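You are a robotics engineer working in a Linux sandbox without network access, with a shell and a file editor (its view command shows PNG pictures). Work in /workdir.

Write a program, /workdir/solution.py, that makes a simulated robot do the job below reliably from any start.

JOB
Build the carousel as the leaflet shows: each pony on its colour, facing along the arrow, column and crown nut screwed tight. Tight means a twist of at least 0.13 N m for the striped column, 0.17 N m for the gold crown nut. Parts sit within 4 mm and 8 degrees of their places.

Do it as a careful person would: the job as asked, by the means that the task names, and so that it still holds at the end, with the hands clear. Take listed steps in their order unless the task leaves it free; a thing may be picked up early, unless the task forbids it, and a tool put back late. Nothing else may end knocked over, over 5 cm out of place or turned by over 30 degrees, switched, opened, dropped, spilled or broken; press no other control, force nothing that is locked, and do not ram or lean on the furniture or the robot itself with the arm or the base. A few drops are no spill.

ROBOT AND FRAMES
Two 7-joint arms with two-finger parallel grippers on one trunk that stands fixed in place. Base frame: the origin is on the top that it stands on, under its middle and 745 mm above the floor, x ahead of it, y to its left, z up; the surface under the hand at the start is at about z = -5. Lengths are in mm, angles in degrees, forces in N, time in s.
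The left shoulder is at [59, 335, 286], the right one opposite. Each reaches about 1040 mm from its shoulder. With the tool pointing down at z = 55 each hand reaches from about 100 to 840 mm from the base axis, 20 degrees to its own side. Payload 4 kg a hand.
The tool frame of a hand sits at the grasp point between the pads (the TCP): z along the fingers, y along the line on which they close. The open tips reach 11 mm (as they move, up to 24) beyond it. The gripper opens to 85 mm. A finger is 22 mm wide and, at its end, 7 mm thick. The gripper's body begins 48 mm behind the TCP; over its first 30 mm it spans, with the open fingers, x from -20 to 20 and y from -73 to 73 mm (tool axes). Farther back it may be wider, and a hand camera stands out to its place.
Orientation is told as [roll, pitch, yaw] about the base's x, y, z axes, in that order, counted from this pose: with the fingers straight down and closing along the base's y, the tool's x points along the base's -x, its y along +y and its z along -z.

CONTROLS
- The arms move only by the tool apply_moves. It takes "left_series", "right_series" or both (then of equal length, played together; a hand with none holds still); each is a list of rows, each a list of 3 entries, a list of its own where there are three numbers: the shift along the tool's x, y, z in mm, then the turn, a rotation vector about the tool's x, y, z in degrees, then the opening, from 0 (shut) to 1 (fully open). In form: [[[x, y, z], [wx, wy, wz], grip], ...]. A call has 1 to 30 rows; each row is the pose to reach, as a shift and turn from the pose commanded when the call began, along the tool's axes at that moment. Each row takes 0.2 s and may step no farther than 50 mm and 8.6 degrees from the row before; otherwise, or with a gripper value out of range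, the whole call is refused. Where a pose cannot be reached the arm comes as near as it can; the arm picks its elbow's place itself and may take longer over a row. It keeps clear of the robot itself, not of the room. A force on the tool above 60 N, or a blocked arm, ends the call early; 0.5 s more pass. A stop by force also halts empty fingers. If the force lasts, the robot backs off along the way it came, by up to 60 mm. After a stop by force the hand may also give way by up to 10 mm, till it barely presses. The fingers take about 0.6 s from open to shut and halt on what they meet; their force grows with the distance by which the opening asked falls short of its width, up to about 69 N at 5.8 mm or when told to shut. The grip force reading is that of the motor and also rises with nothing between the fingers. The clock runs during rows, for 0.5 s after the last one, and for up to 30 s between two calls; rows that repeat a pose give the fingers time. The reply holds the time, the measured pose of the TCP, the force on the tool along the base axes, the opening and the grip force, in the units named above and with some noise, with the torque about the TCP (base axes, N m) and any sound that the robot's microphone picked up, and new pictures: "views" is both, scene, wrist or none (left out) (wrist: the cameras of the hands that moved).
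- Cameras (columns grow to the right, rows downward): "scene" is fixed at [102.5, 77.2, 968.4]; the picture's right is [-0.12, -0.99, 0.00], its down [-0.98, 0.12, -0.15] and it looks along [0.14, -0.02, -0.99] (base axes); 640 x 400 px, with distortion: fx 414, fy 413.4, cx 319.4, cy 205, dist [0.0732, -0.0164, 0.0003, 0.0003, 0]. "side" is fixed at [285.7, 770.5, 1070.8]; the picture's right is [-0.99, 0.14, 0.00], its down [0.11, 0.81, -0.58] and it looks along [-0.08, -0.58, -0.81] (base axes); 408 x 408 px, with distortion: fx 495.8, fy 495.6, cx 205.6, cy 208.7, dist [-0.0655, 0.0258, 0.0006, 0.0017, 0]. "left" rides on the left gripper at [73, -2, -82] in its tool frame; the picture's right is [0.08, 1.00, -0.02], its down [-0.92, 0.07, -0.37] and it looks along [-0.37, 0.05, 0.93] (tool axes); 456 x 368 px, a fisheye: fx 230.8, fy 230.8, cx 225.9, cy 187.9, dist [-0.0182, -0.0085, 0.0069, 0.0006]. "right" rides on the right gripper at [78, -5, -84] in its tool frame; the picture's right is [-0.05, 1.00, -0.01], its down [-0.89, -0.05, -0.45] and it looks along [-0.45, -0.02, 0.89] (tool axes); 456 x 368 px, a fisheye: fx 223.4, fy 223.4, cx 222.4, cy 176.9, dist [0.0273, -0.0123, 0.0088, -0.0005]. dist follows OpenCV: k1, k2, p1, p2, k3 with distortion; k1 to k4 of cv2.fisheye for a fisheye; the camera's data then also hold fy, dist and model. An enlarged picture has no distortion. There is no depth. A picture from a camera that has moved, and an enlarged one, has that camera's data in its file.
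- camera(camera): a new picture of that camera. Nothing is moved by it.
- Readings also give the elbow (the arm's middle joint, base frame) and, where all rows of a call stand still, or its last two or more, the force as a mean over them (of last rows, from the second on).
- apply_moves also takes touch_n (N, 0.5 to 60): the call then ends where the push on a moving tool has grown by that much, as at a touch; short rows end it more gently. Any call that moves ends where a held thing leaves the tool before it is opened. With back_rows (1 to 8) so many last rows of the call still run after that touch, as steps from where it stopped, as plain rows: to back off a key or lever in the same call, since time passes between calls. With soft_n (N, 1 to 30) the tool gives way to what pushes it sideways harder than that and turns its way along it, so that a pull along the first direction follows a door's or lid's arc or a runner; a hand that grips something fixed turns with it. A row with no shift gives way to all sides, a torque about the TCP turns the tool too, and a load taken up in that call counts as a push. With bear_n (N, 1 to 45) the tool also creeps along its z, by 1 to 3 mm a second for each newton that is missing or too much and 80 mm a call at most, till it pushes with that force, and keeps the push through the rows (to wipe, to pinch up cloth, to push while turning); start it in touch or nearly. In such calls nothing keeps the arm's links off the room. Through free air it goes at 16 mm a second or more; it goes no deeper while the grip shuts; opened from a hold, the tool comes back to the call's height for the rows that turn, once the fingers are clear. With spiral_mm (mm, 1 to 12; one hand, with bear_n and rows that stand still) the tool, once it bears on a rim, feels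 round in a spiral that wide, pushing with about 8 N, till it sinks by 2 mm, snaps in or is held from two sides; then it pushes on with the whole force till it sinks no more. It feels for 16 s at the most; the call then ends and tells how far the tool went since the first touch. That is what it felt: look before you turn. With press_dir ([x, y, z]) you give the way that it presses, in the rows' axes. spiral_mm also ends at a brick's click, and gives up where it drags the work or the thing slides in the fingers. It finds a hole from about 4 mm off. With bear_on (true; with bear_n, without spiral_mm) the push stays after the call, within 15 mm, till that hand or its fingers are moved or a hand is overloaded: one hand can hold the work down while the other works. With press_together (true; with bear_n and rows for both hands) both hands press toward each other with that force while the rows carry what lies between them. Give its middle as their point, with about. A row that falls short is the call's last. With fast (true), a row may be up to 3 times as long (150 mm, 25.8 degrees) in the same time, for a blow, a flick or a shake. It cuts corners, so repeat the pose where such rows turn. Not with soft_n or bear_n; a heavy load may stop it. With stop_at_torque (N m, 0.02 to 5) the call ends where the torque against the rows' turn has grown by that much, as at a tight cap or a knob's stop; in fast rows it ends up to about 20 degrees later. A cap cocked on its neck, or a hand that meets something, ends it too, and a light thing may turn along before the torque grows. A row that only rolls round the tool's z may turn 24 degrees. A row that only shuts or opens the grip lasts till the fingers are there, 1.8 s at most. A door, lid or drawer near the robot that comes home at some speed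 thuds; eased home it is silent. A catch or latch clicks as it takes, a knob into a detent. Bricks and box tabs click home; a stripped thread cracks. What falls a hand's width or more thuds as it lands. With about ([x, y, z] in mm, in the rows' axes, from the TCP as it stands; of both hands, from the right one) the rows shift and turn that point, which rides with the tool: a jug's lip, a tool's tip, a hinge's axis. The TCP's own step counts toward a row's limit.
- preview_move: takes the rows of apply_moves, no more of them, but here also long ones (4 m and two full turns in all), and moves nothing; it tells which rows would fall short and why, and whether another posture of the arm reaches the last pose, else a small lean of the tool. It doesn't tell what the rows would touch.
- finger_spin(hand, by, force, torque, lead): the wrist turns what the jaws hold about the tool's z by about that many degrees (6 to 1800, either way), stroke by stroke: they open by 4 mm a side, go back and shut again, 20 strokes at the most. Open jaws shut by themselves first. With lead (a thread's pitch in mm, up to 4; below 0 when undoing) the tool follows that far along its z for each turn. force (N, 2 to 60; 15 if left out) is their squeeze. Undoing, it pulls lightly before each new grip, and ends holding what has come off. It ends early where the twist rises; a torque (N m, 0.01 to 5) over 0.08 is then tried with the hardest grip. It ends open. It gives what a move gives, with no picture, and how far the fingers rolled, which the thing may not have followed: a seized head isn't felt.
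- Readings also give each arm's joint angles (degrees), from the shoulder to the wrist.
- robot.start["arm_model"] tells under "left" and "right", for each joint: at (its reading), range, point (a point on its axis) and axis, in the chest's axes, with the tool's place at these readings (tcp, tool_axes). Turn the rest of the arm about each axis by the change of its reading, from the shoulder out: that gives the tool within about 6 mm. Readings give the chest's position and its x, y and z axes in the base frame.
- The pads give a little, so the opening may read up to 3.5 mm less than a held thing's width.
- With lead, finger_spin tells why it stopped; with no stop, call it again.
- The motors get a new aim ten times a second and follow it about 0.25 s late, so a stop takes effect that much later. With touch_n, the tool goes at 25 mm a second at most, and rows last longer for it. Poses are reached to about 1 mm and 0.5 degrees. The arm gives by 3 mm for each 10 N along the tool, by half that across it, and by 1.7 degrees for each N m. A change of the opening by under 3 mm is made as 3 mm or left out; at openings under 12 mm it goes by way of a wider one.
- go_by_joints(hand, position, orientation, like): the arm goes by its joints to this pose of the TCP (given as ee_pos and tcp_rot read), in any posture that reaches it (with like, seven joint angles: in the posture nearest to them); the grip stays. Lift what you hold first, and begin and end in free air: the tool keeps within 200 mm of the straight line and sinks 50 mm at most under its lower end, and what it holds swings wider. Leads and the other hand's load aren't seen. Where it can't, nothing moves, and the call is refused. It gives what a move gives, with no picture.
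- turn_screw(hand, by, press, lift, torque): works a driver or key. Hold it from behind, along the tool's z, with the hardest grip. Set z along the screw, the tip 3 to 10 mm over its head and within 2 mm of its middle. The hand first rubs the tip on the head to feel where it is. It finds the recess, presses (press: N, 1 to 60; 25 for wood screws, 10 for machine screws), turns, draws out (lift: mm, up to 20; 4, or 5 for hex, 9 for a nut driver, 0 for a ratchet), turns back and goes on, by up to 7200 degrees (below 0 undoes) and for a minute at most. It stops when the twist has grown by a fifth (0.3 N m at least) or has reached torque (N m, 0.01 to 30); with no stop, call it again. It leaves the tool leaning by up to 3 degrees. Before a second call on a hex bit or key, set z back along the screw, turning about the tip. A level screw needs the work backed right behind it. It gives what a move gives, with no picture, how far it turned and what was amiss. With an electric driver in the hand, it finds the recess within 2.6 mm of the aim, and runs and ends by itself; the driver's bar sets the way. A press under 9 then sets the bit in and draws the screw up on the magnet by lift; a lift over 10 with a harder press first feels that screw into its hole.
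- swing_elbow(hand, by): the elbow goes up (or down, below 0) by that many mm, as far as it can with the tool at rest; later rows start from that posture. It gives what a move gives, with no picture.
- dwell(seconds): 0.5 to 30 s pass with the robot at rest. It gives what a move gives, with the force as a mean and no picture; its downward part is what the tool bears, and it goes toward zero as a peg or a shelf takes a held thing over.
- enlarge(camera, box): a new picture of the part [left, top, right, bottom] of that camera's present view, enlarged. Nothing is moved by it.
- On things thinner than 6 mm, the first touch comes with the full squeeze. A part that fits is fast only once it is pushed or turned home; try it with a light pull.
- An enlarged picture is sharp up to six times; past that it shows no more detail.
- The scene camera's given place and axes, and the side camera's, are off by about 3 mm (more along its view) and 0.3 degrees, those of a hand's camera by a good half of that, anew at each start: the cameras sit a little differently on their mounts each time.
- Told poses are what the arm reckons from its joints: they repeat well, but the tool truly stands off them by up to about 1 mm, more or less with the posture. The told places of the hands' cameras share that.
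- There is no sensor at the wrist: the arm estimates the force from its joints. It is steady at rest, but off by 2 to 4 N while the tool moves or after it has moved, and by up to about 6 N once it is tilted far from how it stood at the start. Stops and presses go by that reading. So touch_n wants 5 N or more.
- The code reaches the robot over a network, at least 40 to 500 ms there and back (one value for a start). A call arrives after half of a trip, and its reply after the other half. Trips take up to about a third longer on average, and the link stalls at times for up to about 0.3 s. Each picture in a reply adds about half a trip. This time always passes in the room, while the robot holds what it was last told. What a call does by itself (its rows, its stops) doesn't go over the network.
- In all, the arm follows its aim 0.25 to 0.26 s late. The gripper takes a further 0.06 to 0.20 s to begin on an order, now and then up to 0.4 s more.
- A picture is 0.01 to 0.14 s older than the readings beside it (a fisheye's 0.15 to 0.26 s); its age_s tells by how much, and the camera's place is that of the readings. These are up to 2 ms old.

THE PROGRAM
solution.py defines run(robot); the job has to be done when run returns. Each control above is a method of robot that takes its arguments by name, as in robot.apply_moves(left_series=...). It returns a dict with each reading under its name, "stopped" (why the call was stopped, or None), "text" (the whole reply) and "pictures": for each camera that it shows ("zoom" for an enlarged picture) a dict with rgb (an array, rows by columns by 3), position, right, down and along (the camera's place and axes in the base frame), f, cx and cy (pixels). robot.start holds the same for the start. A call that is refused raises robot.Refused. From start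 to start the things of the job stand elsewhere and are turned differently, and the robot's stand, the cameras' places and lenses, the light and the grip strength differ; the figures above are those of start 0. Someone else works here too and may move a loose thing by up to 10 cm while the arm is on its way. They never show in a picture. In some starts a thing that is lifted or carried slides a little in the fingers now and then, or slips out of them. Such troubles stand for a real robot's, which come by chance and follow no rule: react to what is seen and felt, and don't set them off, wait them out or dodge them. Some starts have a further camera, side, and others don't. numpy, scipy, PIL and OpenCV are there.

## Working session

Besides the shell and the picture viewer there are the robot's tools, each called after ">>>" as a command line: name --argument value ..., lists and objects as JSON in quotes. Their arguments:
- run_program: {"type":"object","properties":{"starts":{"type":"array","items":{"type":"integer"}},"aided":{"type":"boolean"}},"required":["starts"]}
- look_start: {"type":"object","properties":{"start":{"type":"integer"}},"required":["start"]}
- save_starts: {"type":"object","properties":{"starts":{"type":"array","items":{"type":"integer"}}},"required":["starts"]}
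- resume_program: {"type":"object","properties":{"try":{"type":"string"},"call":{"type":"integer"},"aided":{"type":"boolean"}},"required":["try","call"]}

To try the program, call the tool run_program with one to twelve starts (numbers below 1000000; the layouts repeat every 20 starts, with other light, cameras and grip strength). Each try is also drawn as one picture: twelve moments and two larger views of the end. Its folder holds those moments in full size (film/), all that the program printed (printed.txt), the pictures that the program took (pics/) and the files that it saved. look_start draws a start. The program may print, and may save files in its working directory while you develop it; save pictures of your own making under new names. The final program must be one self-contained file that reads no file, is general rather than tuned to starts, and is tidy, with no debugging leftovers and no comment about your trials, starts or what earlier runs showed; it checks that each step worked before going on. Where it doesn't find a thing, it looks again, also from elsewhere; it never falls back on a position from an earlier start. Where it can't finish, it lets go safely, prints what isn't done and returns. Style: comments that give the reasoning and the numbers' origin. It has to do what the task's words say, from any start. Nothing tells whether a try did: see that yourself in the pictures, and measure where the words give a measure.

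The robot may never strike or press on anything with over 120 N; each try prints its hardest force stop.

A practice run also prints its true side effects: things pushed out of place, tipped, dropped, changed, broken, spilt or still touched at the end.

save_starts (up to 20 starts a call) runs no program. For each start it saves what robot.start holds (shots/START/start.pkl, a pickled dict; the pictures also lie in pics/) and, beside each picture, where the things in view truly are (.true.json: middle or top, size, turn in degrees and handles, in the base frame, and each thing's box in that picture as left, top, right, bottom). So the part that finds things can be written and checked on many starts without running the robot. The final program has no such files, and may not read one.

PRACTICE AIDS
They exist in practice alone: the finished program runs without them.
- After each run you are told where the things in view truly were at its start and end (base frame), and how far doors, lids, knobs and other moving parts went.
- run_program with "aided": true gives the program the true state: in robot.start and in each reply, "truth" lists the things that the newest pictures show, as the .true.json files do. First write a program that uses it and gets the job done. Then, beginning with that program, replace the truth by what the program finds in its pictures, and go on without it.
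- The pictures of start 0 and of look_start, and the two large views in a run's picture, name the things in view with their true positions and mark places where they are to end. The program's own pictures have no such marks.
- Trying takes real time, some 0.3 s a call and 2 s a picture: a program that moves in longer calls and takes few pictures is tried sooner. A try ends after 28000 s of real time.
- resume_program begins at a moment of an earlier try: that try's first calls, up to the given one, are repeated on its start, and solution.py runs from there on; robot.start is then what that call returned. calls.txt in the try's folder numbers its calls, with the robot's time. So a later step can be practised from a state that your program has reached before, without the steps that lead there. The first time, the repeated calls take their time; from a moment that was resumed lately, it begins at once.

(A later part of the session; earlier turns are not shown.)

```bash
cd /workdir; cat src/c_vision.py src/d_arm.py
```

```text
# ------------------------------------------------------------------ vision

class Thing:
    """A shape at a pose; size holds its scale factors along its own axes."""

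    def __init__(self, name, shape, pose=None, size=(1.0, 1.0, 1.0)):
        self.name, self.shape, self.pose, self.size = name, shape, pose, np.asarray(size)

    def at(self, pose):
        return Thing(self.name, self.shape, pose, self.size)

    def to_base(self, points):
        return place(self.pose, points * self.size)

    def to_own(self, points):
        return place(inverse(self.pose), points) / self.size

    def bear(self, pose):
        """A pose that is given in the shape's own frame, in the base frame."""
        return self.pose @ frame(pose[:3, 3] * self.size, pose[:3, :3])

    @property
    def middle(self):
        return self.to_base(self.shape.middle)

    def surround(self, margin):
        """Points that frame the thing with a margin."""
        corners = self.to_base(self.shape.corners)
        return np.vstack([corners + margin * way for way in (X, -X, Y, -Y)])

    def clearance(self, others, enough):
        """About how far the thing is from the nearest of the others, but no more than enough."""
        gap = enough
        for other in others:
            if gap > 0 and np.linalg.norm(other.middle - self.middle) < 1.1 * (self.shape.radius + other.shape.radius) + gap:
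                for a, b in ((self, other), (other, self)):
                    gap = min(gap, a.shape.gap(a.to_own(b.to_base(b.shape.skin)), max(gap, 0)))
        return gap

    def hides(self, eye, points):
        return self.shape.hit(self.to_own(eye), self.to_own(points))[1] < 0.995

    def outline(self, view, spacing, others=()):
        """The shape's outline in the base frame, as far as the view shows it."""
        points, normals, colours = self.shape.outline(self.to_own(view.eye), spacing, 3 * view.grain(self.middle))
        points, normals = self.to_base(points), unit(normals / self.size) @ self.pose[:3, :3].T
        seen = view.shows(points)
        for other in [*view.hands, *others]:
            if seen.any():
                seen[seen] = ~other.hides(view.eye, points[seen])
        return points[seen], normals[seen], colours[seen], len(points)


def camera_pose(picture):
    return frame(picture["position"], np.c_[picture["right"], picture["down"], picture["along"]])


class View:
    """An enlarged picture, which is a plain pinhole picture."""

    def __init__(self, picture, offset=(0, 0, 0), hands=()):
        self.rgb = cv2.GaussianBlur(picture["rgb"].astype(np.float32), (0, 0), 0.8)
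        self.pose = frame(offset) @ camera_pose(picture)
        self.eye = self.pose[:3, 3]
        self.focal, self.centre = picture["f"], np.array([picture["cx"], picture["cy"]])
        self.hands = hands

    def pixels(self, points):
        local = place(inverse(self.pose), points)
        return self.centre + self.focal * local[..., :2] / np.maximum(local[..., 2:], 1)

    def shows(self, points):
        pixels = self.pixels(points)
        return ((pixels > 3) & (pixels < np.array(self.rgb.shape[1::-1]) - 4)).all(-1)

    def colour_at(self, points):
        return cv2.remap(self.rgb, self.pixels(points).astype(np.float32), None, cv2.INTER_LINEAR,
                         borderMode=cv2.BORDER_REPLICATE)

    def on_plane(self, pixels, height):
        """Where the rays through these pixels reach that height."""
        rays = np.c_[(pixels - self.centre) / self.focal, np.ones(len(pixels))] @ self.pose[:3, :3].T
        return self.eye + rays * (height - self.eye[2]) / np.minimum(rays[:, 2:], -0.01)

    def grain(self, point):
        """The size of a pixel at this point."""
        return place(inverse(self.pose), point)[2] / self.focal


# Each colour as log(red / green) and log(blue / green), which shading leaves
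# alone, counted from white under the room's warm light.
WHITE = (0.05, -0.12)
HUES = {"blue": (-0.38, 0.45), "brick": (0.5, -0.17), "cream": (0.09, -0.11), "gold": (0.2, -0.66),
        "green": (-0.17, -0.17), "pink": (0.38, 0.15), "purple": (0.24, 0.42), "red": (0.75, 0.05),
        "teal": (-0.58, -0.05), "white": (0.02, -0.03), "wood": (0.11, -0.21), "yellow": (0.16, -0.75)}


def likeness(rgb, colour):
    """How much each pixel looks like the colour, from 0 to 1. Cameras differ most in how strong a hue comes out."""
    if colour == "black":
        return 1 / (1 + (rgb.mean(-1) / 100)**4)
    r, g, b = np.moveaxis(np.log(rgb + 10), -1, 0)
    red, blue = r - g - WHITE[0], b - g - WHITE[1]
    usual = math.hypot(*HUES[colour])
    along = (red * HUES[colour][0] + blue * HUES[colour][1]) / usual
    across = (red * HUES[colour][1] - blue * HUES[colour][0]) / usual
    nearest = np.clip(along, 0.8 * usual, 2.5 * usual)
    return 1 / (1 + (((along - nearest)**2 + across**2) / (0.16 + 0.15 * nearest)**2)**2)


def edge_evidence(inner, outer, deeper, colours):
    """Evidence, from 0 to 1, of a border between two pixels with the row's colour inside it.

    A change of hue counts more than one of brightness, which a shadow makes too.
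    """
    r, g, b = np.moveaxis((inner - outer) / (inner + outer + 24), -1, 0)
    contrast = 4 * (r * r + g * g + b * b) - 11 / 9 * (r + g + b)**2
    alike = np.zeros(contrast.shape)
    for colour in set(colours):
        alike[colours == colour] = likeness(deeper[colours == colour], colour)
    return contrast / (contrast + 0.06**2) * (0.1 + 0.9 * alike)


def edges_across(view, points, normals, colours, reach):
    """Offsets along the normals, and for each point and offset the evidence (0 to 1) that its border lies there."""
    step = max(view.grain(points.mean(0)), reach / 25)
    count = math.ceil(reach / step) + 3
    offsets = step * np.arange(-count, count + 1)
    rgb = view.colour_at(points[:, None] + offsets[:, None] * normals[:, None])
    change = np.linalg.norm(rgb[:, 1:-3] - rgb[:, 3:-1], axis=-1)
    before, here, after = change[:, :-2], change[:, 1:-1], change[:, 2:]
    peak = (here > before) & (here >= after)
    exact = offsets[3:-3] + step * peak * (after - before) / np.maximum(2 * (2 * here - before - after), 1e-6)
    return exact, peak * edge_evidence(rgb[:, 1:-5], rgb[:, 5:-1], rgb[:, :-6], colours)


def fit(thing, views, spread, others=(), about=None, reach=6.0, size_spread=(0, 0)):
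    """Moves a thing till its outline lies on the views' edges. Returns it, and the share of the outline that does.

    spread tells how far the pose may be off: three shifts and three turns, in the frame about.
    """
    if about is None:
        about = frame(thing.middle)
    spread = np.r_[spread[:3], np.radians(spread[3:]), size_spread]
    first, state, match = thing, np.zeros(8), 0.0
    for blur in np.geomspace(reach / 2, 0.3, 7):
        rows, whole = [], 0
        for view in views:
            points, normals, colours, count = thing.outline(view, 1.5, others)
            whole += max(len(points), min(0.4 * count, 120))
            if len(points):
                lever, normal = place(inverse(about), points), normals @ about[:3, :3]
                grow = thing.to_own(points) * (normals @ thing.pose[:3, :3])
                slopes = np.c_[normal, np.cross(lever, normal), grow[:, :2].sum(1), grow[:, 2]] * spread
                width = max(blur, 0.7 * view.grain(points.mean(0)))
                rows.append((slopes, width, *edges_across(view, points, normals, colours, 3 * width + 1)))
        step = np.zeros(8)
        for _ in range(8):
            stiffness, pull, match = np.eye(8), -state.copy(), 0.0
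            for slopes, width, offsets, evidence in rows:
                near = evidence * np.exp(-0.5 * ((offsets - (slopes @ step)[:, None]) / width)**2)
                weights, aims = near.max(1), offsets[np.arange(len(near)), near.argmax(1)]
                match += weights.sum() / whole
                weighted = slopes.T * weights / (4 * width**2)
                stiffness, pull = stiffness + weighted @ slopes, pull + weighted @ aims
            step = np.linalg.solve(stiffness, pull)
        state += step
        change = state * spread
        move = frame(change[:3], Rotation.from_rotvec(change[3:6]).as_matrix())
        thing = Thing(first.name, first.shape, about @ move @ inverse(about) @ first.pose, first.size + change[[6, 6, 7]])
    return thing, match


def grid(step, *counts):
    """Shifts on a grid, so many steps to either side along each axis."""
    return step * np.array(list(itertools.product(*[range(-n, n + 1) for n in counts])), float)


def rough_match(view, outline, shifts, slack):
    """For each shift, the share of an outline that comes within slack of an edge."""
    points, normals, colours, count = outline
    if not len(points):
        return np.zeros(len(shifts))
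    inner, outer = (view.colour_at((points + side * normals)[:, None] + shifts) for side in (-slack, slack))
    return edge_evidence(inner, outer, inner, colours).sum(0) / max(len(points), 0.6 * count)


def align(guesses, views, shifts, others=(), count=1):
    """The guesses that suit the views best, each moved by the best of the shifts."""
    tried = []
    for guess in guesses:
        slack = guess.shape.slack
        spacing = slack * (2 if len(guesses) == 1 else 3)
        match = sum(rough_match(view, guess.outline(view, spacing, others), shifts, slack) for view in views)
        tried.append((match.max(), guess.at(frame(shifts[match.argmax()]) @ guess.pose)))
    return [guess for _, guess in sorted(tried, key=lambda entry: -entry[0])[:count]]


def best_fit(guesses, *arguments, lead=0.05, **options):
    """The fit from the first guess, which is the likeliest, unless another is clearly better."""
    fits = [fit(guess, *arguments, **options) for guess in guesses]
    return max(fits, key=lambda entry: entry[1] + lead * (entry is fits[0]))


def colour_spots(view, colour, radius):
    """Pixels around which edges of this colour run in several directions, with their strengths.

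    Straight borders and wood grain, which run one way only, do not count.
    """
    logs = np.log(view.rgb + 10)
    dx, dy = (cv2.Sobel(logs, -1, *order, scale=0.25) for order in ((1, 0), (0, 1)))
    tensor = np.stack([np.sum(a * b, -1) for a, b in ((dx, dx), (dy, dy), (dx, dy))])
    tensor *= cv2.dilate(likeness(view.rgb, colour), np.ones((3, 3))) / (tensor[0] + tensor[1] + 0.15**2)
    blur = 0.7 * radius / view.grain(view.on_plane(np.array([view.rgb.shape[1::-1]]) / 2, 0)[0])
    xx, yy, xy = (cv2.GaussianBlur(layer, (0, 0), blur) for layer in tensor)
    strength = xx + yy - np.hypot(xx - yy, 2 * xy)
    rows, columns = np.nonzero((strength == cv2.dilate(strength, np.ones((9, 9)))) & (strength > 0.003))
    return np.c_[columns, rows], strength[rows, columns]


def match_at(thing, view, pixel, colour, rests, others=(), size_spread=(0, 0)):
    """Tries a thing in each of its resting poses with its piece of that colour at the pixel. Returns the best fit."""
    anchor = np.vstack([corners for name, corners in thing.shape.pieces if name == colour]).mean(0)
    slack, guesses = thing.shape.slack, []
    for rest in rests:
        mark = thing.at(rest).to_base(anchor)
        guesses.append(thing.at(frame(view.on_plane(pixel[None], mark[2])[0] - mark) @ rest))
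    guesses = align(guesses, [view], grid(1.4 * slack, 5, 5, 0), count=4)
    return best_fit(guesses, [view], [4, 4, 4, 4, 4, 6], others, None, 4 * slack, size_spread)


# -------------------------------------------------------------------- arms

OPEN = 85.0      # the gripper's full opening
TOUCH = 7.0      # N; the force reading wanders by up to 4 N in motion


class Chain:
    """An arm's kinematics: a ball joint at the shoulder, a hinge at the elbow and a ball joint at the wrist."""

    def __init__(self, start, side):
        model = start["arm_model"][side]
        link = frame(start["chest position"], np.array(start["chest axes"]).T)
        self.points, self.axes = [], []    # with all joints at zero, where the arm points straight up
        for point, axis, angle in zip(np.array(model["point"]), model["axis"], model["at"]):
            self.points.append(place(link, point))
            self.axes.append(unit(link[:3, :3] @ axis))
            link = link @ frame(point) @ turn(axis, -angle) @ frame(-point)
        self.tool = link @ frame(model["tcp"], Rotation.from_matrix(np.array(model["tool_axes"]).T).as_matrix())
        self.low, self.high = np.array(model["range"]).T
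        self.low[3] = 20    # a stretched arm could not lift what it has taken
        self.signs = np.sign(np.sum(self.axes, axis=1))
        self.shoulder = np.r_[self.points[0][:2], self.points[1][2]]
        self.upper, self.fore, self.hand = np.diff([p[2] for p in self.points[1::2]] + [self.tool[2, 3]])

    def forward(self, joints):
        link = np.eye(4)
        for point, axis, angle in zip(self.points, self.axes, joints):
            link = link @ frame(point) @ turn(axis, angle) @ frame(-point)
        return link @ self.tool

    def posture(self, pose):
        """Joint angles for a tool pose, elbow up, and a strain that grows near the joints' limits (inf: no way)."""
        reach = place(pose, -self.hand * Z) - self.shoulder
        span = np.linalg.norm(reach)
        cosine = (span**2 - self.upper**2 - self.fore**2) / (2 * self.upper * self.fore)
        if abs(cosine) >= 1:
            return None, math.inf
        bend, ahead = math.acos(cosine), reach / span
        foot = (span**2 + self.upper**2 - self.fore**2) / (2 * span)
        swing = np.arange(-40.0, 41.0, 10.0)    # of the elbow about the line from shoulder to wrist
        out = Rotation.from_rotvec(np.outer(swing, ahead), degrees=True).apply(unit(Z - ahead[2] * ahead))
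        along = (foot * ahead + math.sqrt(self.upper**2 - foot**2) * out) / self.upper
        hinge = np.cross(out, ahead)
        shoulder = np.stack([np.cross(hinge, along), hinge, along], -1)
        forearm = shoulder @ Rotation.from_rotvec(bend * Y).as_matrix()
        wrist = forearm.transpose(0, 2, 1) @ pose[:3, :3] @ self.tool[:3, :3].T

        def zyz(m, sign):
            return np.c_[np.arctan2(sign * m[:, 1, 2], sign * m[:, 0, 2]), sign * np.arccos(m[:, 2, 2].clip(-1, 1)),
                         np.arctan2(sign * m[:, 2, 1], -sign * m[:, 2, 0])]

        joints = self.signs * np.degrees(np.c_[zyz(shoulder, np.where(shoulder[:, 2, 0] < 0, 1, -1)),
                                               np.full(len(swing), bend), zyz(wrist, 1)])
        # Room to the limits, in units of what the short moves around a pose may use up.
        room = np.minimum((joints - self.low) / [15, 10, 15, 10, 15, 6, 12], (self.high - joints) / [15, 10, 15, 2, 15, 5, 12])
        elbow = self.shoulder + self.upper * along
        links = np.concatenate([np.linspace(end, elbow, 9) for end in (self.shoulder, self.shoulder + reach)])
        for post, berth in (((0, 0), 75), (self.shoulder[:2] * (1, -1), 105)):    # the mast, and the other arm when parked
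            room = np.c_[room, (np.linalg.norm(links[..., :2] - post, axis=2).min(0) - berth) / 15]
        strain = np.where(room.min(1) > 1, np.maximum(0, 3 - room).sum(1) + np.abs(swing) / 10, math.inf)
        return joints[strain.argmin()], strain.min()


def enlarge(robot, camera, lens, pose, points):
    """An enlarged picture of the points, by a camera with this lens at this pose; None if they are out of view."""
    local = place(inverse(pose), points)
    across = np.hypot(local[:, 0], local[:, 1]) + 1e-9
    angle = np.arctan2(across, local[:, 2]).clip(0, 1.4)
    radius = angle if lens.get("model") == "fisheye" else np.tan(angle)
    radius = radius * (1 + lens["dist"][0] * radius**2) if "dist" in lens else radius
    pixels = [lens["cx"], lens["cy"]] + lens["f"] * local[:, :2] * (radius / across)[:, None]
    limit = np.array(lens["rgb"].shape[1::-1])
    middle, half = (pixels.max(0) + pixels.min(0)) / 2, np.maximum(np.ptp(pixels, axis=0), limit[0] / 7) / 2
    low, high = np.clip([middle - half, middle + half], 0, limit).round().astype(int)
    if min(high - low) < 25:
        return None
    return robot.enlarge(camera=camera, box=[*low.tolist(), *high.tolist()])["pictures"]["zoom"]


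class Arm:
    def __init__(self, robot, side):
        self.robot, self.side = robot, side
        self.chain = Chain(robot.start, side)
        self.twists = []    # all readings of the torque about the vertical
        self.read(robot.start)
        self.opening = OPEN
        self.lens = robot.start["pictures"][side]
        self.mount = inverse(self.pose) @ camera_pose(self.lens)
        self.mount_error, self.mount_match = np.zeros(3), 0.0
        self.load = None    # the thing in the fingers, with its pose in the tool frame

    def read(self, reply):
        axes = Rotation.from_euler("xyz", reply[f"{self.side}_tcp_rot"], degrees=True).as_matrix()
        self.pose = frame(reply[f"{self.side}_ee_pos"], axes) @ POINTING_DOWN
        self.width = reply[f"{self.side}_grip_width"]
        self.joints = np.array(reply[f"{self.side}_joint angles"])
        self.force = np.array(reply[f"{self.side}_wrist_force"])
        self.twists.append(reply[f"{self.side}_ft_torque"][2])

    def command(self, control, **arguments):
        try:
            reply = control(**arguments)
        except self.robot.Refused as refusal:
            raise NoWay(str(refusal)) from refusal
        self.read(reply)
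        if self.load and not self.grips():
            raise Setback(f"the {self.load.name} slipped out of the fingers")
        return reply

    def grips(self):
        return self.width > self.opening + 1.2

    def hand(self, pose=None, opening=None):
        return Thing("hand", gripper_shape(round(self.width if opening is None else opening)),
                     self.pose if pose is None else pose)

    def play(self, poses, **options):
        """Moves through the poses; returns why it was stopped, if it was."""
        steps = [inverse(self.pose) @ pose for pose in poses]
        rows = [[step[:3, 3].tolist(), turn_vector(step).tolist(), self.opening / OPEN] for step in steps]
        reply = self.command(self.robot.apply_moves, **{f"{self.side}_series": rows}, **options)
        if not reply["stopped"] and "out of reach" in reply["text"] and max(apart(self.pose, poses[-1])) > 4:
            raise NoWay(f"the {self.side} hand fell short")
        return reply["stopped"]

    def slide(self, goal, stride=25.0, **options):
        """Moves in a straight line, by at most stride mm a row."""
        far, angle = apart(self.pose, goal)
        count = min(30, max(1, math.ceil(far / stride), math.ceil(angle / 8)))
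        return self.play([between(self.pose, goal, (k + 1) / count) for k in range(count)], **options)

    def settle(self, goal):
        """Comes down to a pose in steps, each of which takes up the lag that the joints' friction has left."""
        return any(self.slide(shift(z=rise) @ goal, 5, touch_n=TOUCH) for rise in (3, 1.5, 0))

    def swing(self, goal, joints):
        """Goes by the joints; in halves where the robot finds no way in one piece."""
        middle = (self.joints + joints) / 2
        halfway = self.chain.forward(middle)
        stray = halfway[:3, 3] - (self.pose[:3, 3] + goal[:3, 3]) / 2
        short = np.abs(joints - middle).max() < 10
        if short or np.linalg.norm(stray) < 150 and stray[2] > -35:    # one call may stray 200 mm, and sink 50
            angles = Rotation.from_matrix((goal @ POINTING_DOWN)[:3, :3]).as_euler("xyz", degrees=True)
            try:
                return self.command(self.robot.go_by_joints, hand=self.side, position=goal[:3, 3].tolist(),
                                    orientation=angles.tolist(), like=joints.tolist())["stopped"]
            except NoWay:
                if short:
                    raise
        return self.swing(halfway, middle) or self.swing(goal, joints)

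    def set_fingers(self, opening):
        if opening != self.opening:
            self.opening = opening
            self.play([self.pose])

    def relax(self):
        """Takes a push off the work, so that the tool does not sink when the fingers open (it gives 0.3 mm a N)."""
        for _ in range(3):
            if self.force[2] > 3:
                self.play([shift(z=0.3 * self.force[2]) @ self.pose])

    def look(self, points):
        """A view of these points. The pause lets the arm come to rest, as a picture is up to 0.26 s old."""
        self.command(self.robot.dwell, seconds=0.5)
        picture = enlarge(self.robot, self.side, self.lens, self.pose @ self.mount, points)
        if picture is None:
            raise Setback(f"the {self.side} camera does not see the place")
        return View(picture, self.pose[:3, :3] @ self.mount_error, [self.hand()])

    def calibrate(self):
        """Finds how far the camera sits off its told place, from where it sees the open fingertips."""
        pads = Thing("pads", pads_shape(), self.pose)
        views = [self.look(place(self.pose, block((-16, 16), (side * 36, side * 55), (-18, 16)))) for side in (-1, 1)]
        for view in views:
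            view.hands = [Thing("links", gripper_shape(OPEN, 2), self.pose)]
        seen, match = best_fit(align([pads], views, grid(1, 4, 4, 4)), views, [2, 2, 2, 0, 0, 0], reach=4)
        if match > max(self.mount_match, 0.55):
            self.mount_error, self.mount_match = self.mount_error - (inverse(pads.pose) @ seen.pose)[:3, 3], match
```

```bash
cd /workdir; cat src/e_kit.py src/f_bench.py
```

```text
# --------------------------------------------------------------------- kit

@dataclasses.dataclass
class Grip:
    """The fingers close across a part's axis."""
    height: float          # of the point on the axis that is held
    width: float           # of the part there
    bite: float            # how far the fingertips reach beyond that point
    gape: float = 16.0     # how much wider than the part they open
    aside: float = 0.0     # how far the point lies off the pads' middle
    over: float = 0.0      # how far the hand stays off the axis, so that the tips clear the floor
    tilts: tuple = (0, 15, -15, 30, -30)
    swivels: tuple = (0,)  # turns about the vertical, for a part that lies
    ahead: float = 0.0     # how far the point lies off the axis, along the part's x

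    @property
    def point(self):
        return np.array([self.ahead, 0, self.height])

    def tool_pose(self, size, azimuth=0.0, tilt=0.0, spin=0.0):
        """The tool in the part's frame. With no tilt it comes from the part's top; it tilts towards the azimuth."""
        return (frame(self.point * size) @ turn(Z, azimuth) @ shift(x=self.over) @ turn(Y, tilt) @ POINTING_DOWN
                @ shift(-self.aside, 0, self.bite - tip_reach(self.width)) @ turn(Z, spin))


@dataclasses.dataclass
class Seat:
    """A place where a part can be put."""
    base: str              # the thing that bears it
    pose: np.ndarray       # of the part, in that thing's frame
    depth: float = 0.0     # how far the part sinks after it has met the mouth; 0 on a plain floor
    sweep: float = 0.0     # the turn that the hand is to make with it there
    toll: float = 0.0      # what else speaks against it

    def turned(self, degrees):
        return dataclasses.replace(self, pose=upright(self.pose[:3, 3], degrees) @ frame(axes=self.pose[:3, :3]))


@dataclasses.dataclass
class Kind:
    shape: Shape
    colour: str                   # by which it is sought
    patch: float                  # radius of the patch of that colour
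    period: float = 360.0         # it looks the same after this turn about its axis; 0 if it is round
    tilts: tuple = ()             # in which it can lie
    top_grip: Grip = None         # when it stands
    side_grips: tuple = ()        # when it lies
    rough_grips: tuple = ()       # good enough to fetch it from a cramped place


FROM_TOP, FROM_FOOT = (35, 45, 55, 62, 70, 80, 90), (90, 105, 120, 135)
ALL_ROUND = range(30, 360, 30)


def corner_grip(height, width, tilts, swivels=(0,)):
    """For a thin part on the floor: the pads' lowest corner, rounded by 4.7 mm, takes it."""
    return Grip(height, width, 4.7, 7, 6.2 if tilts == FROM_TOP else -6.2, 1.5, tilts, swivels)


# A lying pony can be fetched by its foot, from tail to chest, from hoof to head and from hoof to rump.
PONY_FETCHES = (corner_grip(4, 8, FROM_FOOT), corner_grip(15, 8, FROM_TOP + FROM_FOOT),
                *[Grip(height, width, 3.5, 9, tilts=(90, 70, 110), swivels=(swivel,), ahead=ahead)
                  for ahead, height, width, swivel in ((-4, 52, 51, 0), (21, 57, 49, 90), (-18, 47, 30, 90))])
KINDS = {"board": Kind(board_shape(), "green", 300),
         "platform": Kind(platform_shape(), "teal", 22),
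         "canopy": Kind(canopy_shape(), "red", 60, 60, (), Grip(37, 31.6, 6)),
         "column": Kind(column_shape(), "gold", 18, 0, (90,), Grip(81.5, 30, 12),
                        (Grip(55, 24, 7, 12, tilts=FROM_TOP + FROM_FOOT),),
                        (Grip(12, 30, 7, 7, tilts=FROM_FOOT), Grip(30, 24, 7, 7, tilts=FROM_FOOT),
                         Grip(98, 9.4, 7, 7, tilts=FROM_TOP), Grip(120, 9.4, 7, 7, tilts=FROM_TOP))),
         **{f"{colour} pony": Kind(pony_shape(colour), colour, 25, 360, (90, -90), Grip(89, 5, 6, 10),
                                   (corner_grip(90, 5, FROM_TOP),), PONY_FETCHES)
            for colour in PONY_COLOURS},
         "nut": Kind(nut_shape(), "gold", 16, 0, (90, 115), Grip(11, 27, 5),
                     (Grip(11, 27, 6, 12, tilts=FROM_TOP + FROM_FOOT),),
                     (Grip(14, 28, 6, 22, tilts=FROM_TOP + FROM_FOOT, swivels=ALL_ROUND),)),
         "pennant": Kind(pennant_shape(), "blue", 15, 360, (87, -87), Grip(53, 12, 5),
                         (corner_grip(22, 6, FROM_TOP), corner_grip(53, 12, FROM_TOP)),
                         (corner_grip(4, 6, FROM_TOP), corner_grip(9, 6, FROM_FOOT), corner_grip(53, 12, FROM_TOP, ALL_ROUND),
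                          corner_grip(29.5, 59, (70, 90), (90, 270))))}
PARTS = [name for name in KINDS if name != "board"]

STROKE = -240.0    # one stroke of screwing, clockwise from above; the wrist rolls 350 degrees in all
THREAD = 7.4       # how far column and nut still have to go when they rest on their thread's start
PITCH = 2.4        # of both threads
TIGHT = {"column": 0.13, "nut": 0.17}    # N m, as the job asks
SEATS = {"column": Seat("platform", shift(z=THREAD), 3.5, STROKE),    # in the leaflet's order
         **{f"{colour} pony": Seat("platform", socket @ shift(z=-17), 17) for colour, socket in SOCKETS.items()},
         "canopy": Seat("column", shift(z=75.6), 47.3),
         "nut": Seat("canopy", shift(z=44.3 + THREAD), 3.5, STROKE),
         "pennant": Seat("nut", shift(z=16.8), 15.2)}


# --------------------------------------------------------------- workplace

LIKELY, SURE = 0.42, 0.62    # shares of an outline: the true part reaches 0.6 to 0.9, look-alikes mostly under 0.45
FLAT = [6, 6, 0.3, 0, 0, 5]  # a fit's freedom for a thing that can only have slid on its floor


class Bench:
    """Where things are, and the looking and travelling that goes with knowing it."""

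    def __init__(self, robot):
        self.robot = robot
        self.arms = [Arm(robot, side) for side in ("left", "right")]
        self.parked = set()
        self.size = np.ones(3)
        self.poses = {}    # of the things that are not in a hand
        self.known = set()    # things whose place a close look has confirmed
        self.views = []    # in which the last thing was measured
        self.built = ["platform"]
        self.trunk = Thing("trunk", trunk_shape(), np.eye(4))
        self.wary = True    # keeps the hands away from the table's ends
        self.mishaps = []    # arms and tool poses with which something went wrong

    def thing(self, name, pose=None):
        return Thing(name, KINDS[name].shape, self.poses.get(name) if pose is None else pose, self.size)

    def others(self, *names):
        """All that can be in the way of a hand or a look, but for the named things."""
        if "board" not in self.poses:    # till then, all below the hands' starting height
            return [self.trunk, Thing("unknown", Shape([("wood", block((100, 900), (-700, 700), (0, 215)))]), np.eye(4))]
        things = [self.thing(name) for name in self.poses if name not in names]
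        if "board" not in names:
            things.append(Thing("board", surroundings_shape(self.wary), self.poses["board"], self.size))
        # The floor is known to 1.5 mm, and a fingertip may touch it.
        return [self.trunk] + [t.at(shift(z=-1.5) @ t.pose) if t.name == "board" else t for t in things]

    # Travelling.

    def room(self, arm, pose, enough):
        """The clearance of a hand and its load at a pose."""
        bodies = [arm.hand(pose)] + ([arm.load.at(pose @ arm.load.pose)] if arm.load else [])
        return min(body.clearance(self.others(), enough) for body in bodies)

    def distrust(self, arm, pose):
        """A cost that makes the next attempt differ from those that failed."""
        return 5 * min(3, sum(other is arm and np.linalg.norm((pose - bad)[:2, 3]) < 30 and apart(pose, bad)[1] < 20
                              for other, bad in self.mishaps))

    def route(self, arm, goal):
        """The lowest clear way to a pose: a rise, a swing by the joints to a pose above the goal, and its angles."""
        start = arm.pose[2, 3]
        heights = sorted([start, *np.arange(min(start, goal[2, 3]), 480, 30)])
        for berth, height in itertools.product((15, 5, 0.5), heights):
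            rise, last = max(0, height - start), shift(z=max(0, height - goal[2, 3])) @ goal
            joints, strain = arm.chain.posture(last)
            if strain < math.inf and (rise < 80 or arm.chain.posture(shift(z=rise) @ arm.pose)[1] < math.inf):
                change = joints - arm.joints
                shares = np.linspace(0, 1, 3 + int(np.abs(change).max() / 12 + apart(arm.pose, last)[0] / 40))
                if all(self.room(arm, shift(z=rise * (1 - share)) @ arm.chain.forward(arm.joints + share * change), berth)
                       >= berth for share in shares[berth < 1:]):
                    return rise, last, joints
        raise NoWay(f"no clear way for the {arm.side} hand")

    def travel(self, arm, goal):
        self.park(*[other for other in self.arms if other is not arm])
        self.parked.discard(arm)
        try:
            self.transit(arm, goal)
        except Setback:
            self.mishaps.append((arm, goal))
            raise

    def clear_line(self, arm, start, end):
        return all(self.room(arm, between(start, end, share), 5) >= 5 for share in np.linspace(0.1, 0.9, 7))

    def step_out(self, arm):
        """Draws a hand out of a corner, halfway to the open air over the work."""
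        for rise in range(0, 300, 30):
            start = shift(z=rise) @ arm.pose
            end = between(start, frame((380, 0, 300), start[:3, :3]), 0.5)
            if self.clear_line(arm, start, end):
                with contextlib.suppress(NoWay):    # part of the way helps too
                    self.insist(arm.slide(start) or arm.slide(end))
                return

    def swing_over(self, arm, goal):
        for _ in range(4):    # the swing is only known exactly from where it starts
            rise, last, joints = self.route(arm, goal)
            if rise < 2:
                break
            self.insist(arm.slide(shift(z=rise) @ arm.pose))
        self.insist(arm.swing(last, joints))

    def transit(self, arm, goal):
        far, angle = apart(arm.pose, goal)
        if far > 160 or angle > 25 or far + angle > 12 and not self.clear_line(arm, arm.pose, goal):
            for attempt in range(3):
                if attempt or far > 130 and arm.hand().clearance([self.trunk], 40) < 40:
                    self.step_out(arm)
                try:
                    self.swing_over(arm, goal)
                    break
                except NoWay:
                    if attempt == 2:
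                        raise
        if max(apart(arm.pose, goal)) > 2:
            near = self.room(arm, goal, 40) < 40    # something may have been moved there meanwhile
            self.insist(arm.slide(goal, **({"touch_n": 1.5 * TOUCH} if near else {})))

    @staticmethod
    def insist(stopped):
        if stopped:
            raise Setback(stopped)

    def park(self, *arms):
        """Takes arms out to their sides, clear of each other and of the scene camera's view."""
        for arm in arms:
            if arm not in self.parked:
                side = np.sign(arm.chain.shoulder[1])
                self.transit(arm, upright((200, 572 * side, 380), 150 * side) @ POINTING_DOWN)
                self.parked.add(arm)

    # Finding things roughly.

    def scene_view(self, points):
        lens = self.robot.start["pictures"]["scene"]
        picture = enlarge(self.robot, "scene", lens, camera_pose(lens), points)
        return [View(picture)] if picture else []

    def vantage(self, target, height, offsets, marks=(), name=None):
        """An arm, and poses that bring its camera that high over the target, and aside by each of the offsets."""
        options = []
        for arm, yaw, rise, slant in itertools.product(self.arms, range(0, 360, 45), (0, 50, 100), (0.05, 0.35, 0.65, 1)):
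            hand = turn(Z, yaw) @ POINTING_DOWN
            poses = [frame(target + (height + rise) * Z) @ hand @ frame((slant * height, offset, 0) - arm.mount[:3, 3])
                     for offset in offsets]
            cost = (max(arm.chain.posture(pose)[1] + self.distrust(arm, pose) for pose in poses)
                    + rise / 15 + apart(arm.pose, hand)[1] / 90
                    + 6 * abs(slant - 0.35) + 4 * (arm in self.parked) - np.sign(arm.chain.shoulder[1]) * target[1] / 60)
            if cost < math.inf:
                options.append((cost, arm, poses))
        best = (math.inf,)
        for cost, arm, poses in sorted(options, key=lambda option: option[0]):
            if cost < best[0] and all(arm.hand(pose, OPEN).clearance(self.others(), 25) >= 25 for pose in poses):
                for pose in poses if len(marks) else ():
                    hidden = [other.hides((pose @ arm.mount)[:3, 3], marks) for other in self.others(name, "board")]
                    cost += 15 * np.any(hidden, axis=0).mean()
                best = min(best, (cost, arm, poses), key=lambda option: option[0])
        if best[0] == math.inf:
            raise Setback("no hand can look there")
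        return best[1], sorted(best[2], key=lambda pose: apart(best[1].pose, pose)[0])

    def sweep(self, near):
        """Batches of views of the whole workplace: the scene camera's, then the hands', from near this point outwards."""
        board = self.poses.get("board", upright((300, 0, 0), -90))
        self.park(*self.arms)
        yield [view for x, y in itertools.product((-260, 0, 260), (-190, 40))
               for view in self.scene_view(place(board, block((x - 185, x + 185), (y - 165, y + 165), [20])))]
        stations = place(board, block((-300, -150, 0, 150, 300), (-220, -70, 80), [0]))
        for station in sorted(stations, key=lambda point: np.linalg.norm(point - near)):
            try:
                arm, (pose,) = self.vantage(station, 340, [0])
                self.travel(arm, pose)
                arm.set_fingers(OPEN)
                yield [arm.look(station + block((-125, 125), (-125, 125), [40]))]
            except Setback:
                continue

    def resting_poses(self, name, tilts):
        kind, poses = KINDS[name], []
        floor = self.poses["board"][2, 3] if "board" in self.poses else 0
        for tilt in tilts:
            low = self.thing(name, turn(X, tilt)).to_base(kind.shape.corners)[:, 2].min()
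            yaws = np.arange(0, 360 if tilt else max(kind.period, 1), np.clip(480 / kind.shape.radius, 3, 15))
            poses += [upright((0, 0, floor - low), yaw) @ turn(X, tilt) for yaw in yaws]
        return poses

    def spot(self, name, views, wrong=()):
        """The best match for a part in these views, and how good it is. Places found wrong before are left out."""
        kind, spots = KINDS[name], []
        others = self.others(*(self.built if name in self.built else [name])) if "board" in self.poses else []
        board = self.poses.get("board", upright((300, 0, 0), -90))
        for view in views:
            pixels, strengths = colour_spots(view, kind.colour, kind.patch)
            points = view.on_plane(pixels, board[2, 3] + 16)
            x, y, _ = place(inverse(board), points).T
            strengths *= (np.abs(x) < 460) & (y > -380) & (y < 200)
            for other in others:    # there the colour is more likely the other thing's own
                strengths[other.hides(view.eye, points)] *= 0.2
            spots += [(strength, pixel, view) for strength, pixel in zip(strengths, pixels) if strength > 0]
        best = (None, 0.0)
        for _, pixel, view in sorted(spots, key=lambda entry: -entry[0])[:4 + len(views)]:
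            found = match_at(self.thing(name), view, pixel, kind.colour, self.resting_poses(name, (0, *kind.tilts)),
                             others, (0, 0) if others else (0.04, 0))
            if found[1] > best[1] and all(np.linalg.norm(found[0].middle - point) > 20 for point in wrong):
                best = found
            if best[1] > 0.72:
                break
        return best

    def survey(self):
        """Finds the platform, the board under it and all parts, to a few millimetres."""
        matches = dict.fromkeys(PARTS, 0.0)
        for views in self.sweep(np.array([300, 250, 0])):
            if "board" not in self.poses and not self.spot_board(views):
                continue
            for name in PARTS:
                if matches[name] < SURE:
                    thing, match = self.spot(name, views)
                    if match > max(matches[name], LIKELY):
                        self.poses[name], matches[name] = thing.pose, match
            if min(matches.values()) > 0.5:
                break
        if "platform" not in self.poses:
            raise Setback("the platform is not to be seen")
        # The close look shows how far the distant camera is off, for the other things too.
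        rough = self.poses["platform"][:3, 3]
        error = self.locate("platform").pose[:3, 3] - rough
        error[:2] *= np.linalg.norm(error[:2]) < 10
        for name in self.poses.keys() - {"platform"}:
            self.poses[name] = frame(error) @ self.poses[name]
        self.poses["board"][2, 3] = self.poses["platform"][2, 3] - DECK * self.size[2]

    def spot_board(self, views):
        platform, match = self.spot("platform", views)
        if match < LIKELY:
            return False
        self.size = platform.size
        # The platform is set out on the board, its teal arrow to the right.
        guesses = [self.thing("board", platform.pose @ upright((0, 20, -DECK), yaw)) for yaw in (0, -5, 5)]
        board, _ = best_fit(align(guesses, views, grid(12, 9, 9, 0), count=3), views, [10, 10, 0.5, 0, 0, 3],
                            reach=20, size_spread=(0.01, 0))
        self.poses["board"] = upright(board.pose[:3, 3], heading(board.pose))
        return True

    # Measuring them.

    def note(self, thing):
        """Records where a thing was seen; what is built moves as one and stays level."""
        if thing.name in self.built:
            old, new = (upright(pose[:3, 3], heading(pose)) for pose in (self.poses[thing.name], thing.pose))
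            for name in self.built:
                pose = new @ inverse(old) @ self.poses[name]
                self.poses[name] = upright(pose[:3, 3], heading(pose))
        else:
            self.poses[thing.name] = thing.pose

    def measure(self, guess):
        """Measures a part in two close views, 120 mm apart. Tells whether it is there."""
        name, others = guess.name, self.others(guess.name)
        corners = guess.to_base(guess.shape.corners)
        arm, poses = self.vantage(guess.middle, 165 + np.ptp(corners[:, 2]) / 2, (-60, 60), corners[::5], name)
        views = []
        for pose in poses:
            self.travel(arm, pose)
            arm.set_fingers(OPEN)
            if arm.mount_match < 0.65:
                arm.calibrate()
            views.append(arm.look(guess.surround(25)))
        # The kit's width is taken from its widest part, its height from its tallest.
        size_spread = (0.02 * (name == "platform" and len(self.built) == 1), 0.05 * (name == "column"))
        thing, = align([guess], views, grid(1.4 * guess.shape.slack, 5, 5, 4), others)
        thing, match = self.refine(thing, views, others, size_spread)
        for view in views:
            if match < SURE and (other := self.spot(name, [view])[0]):    # it may lie otherwise
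                ray = unit(other.middle - view.eye)
                other, = align([other], views, np.outer(np.arange(-70, 30, 1.5), ray), others)
                thing, match = max((thing, match), self.refine(other, views, others, size_spread), key=lambda e: e[1])
        if match < (LIKELY if name in self.known and np.linalg.norm(thing.middle - guess.middle) < 6 else SURE - 0.07):
            return False
        self.known.add(name)
        self.size, self.views = thing.size, views
        self.note(thing)
        board, match = fit(self.thing("board"), views, [2, 2, 0, 0, 0, 0.2], self.others("board"), frame(thing.middle), 8)
        if match > 0.3 and name != "platform":
            self.note(board)
        return True

    def refine(self, thing, views, others, size_spread):
        for reach in (8, 3):
            thing, match = fit(thing, views, [5, 5, 5, 8, 8, 8], others, reach=reach, size_spread=size_spread)
        return thing, match

    def locate(self, name):
        """Measures a part where it was last seen, or else searches for it."""
        last = self.poses.get(name)
        if last is not None and self.measure(self.thing(name)):
            return self.thing(name)
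        self.known.discard(name)
        near, wrong = (self.poses["platform"] if last is None else last)[:3, 3], []
        nearby = [[arm.look(near + block((-130, 130), (-130, 130), [0]))] for arm in self.arms if arm not in self.parked]
        for views in itertools.chain(nearby, self.sweep(near)):
            guess, match = self.spot(name, views, wrong)
            if match > LIKELY:
                self.note(guess)
                if self.measure(guess):
                    return self.thing(name)
                wrong.append(guess.middle)
        raise Setback(f"the {name} is not to be found")
```

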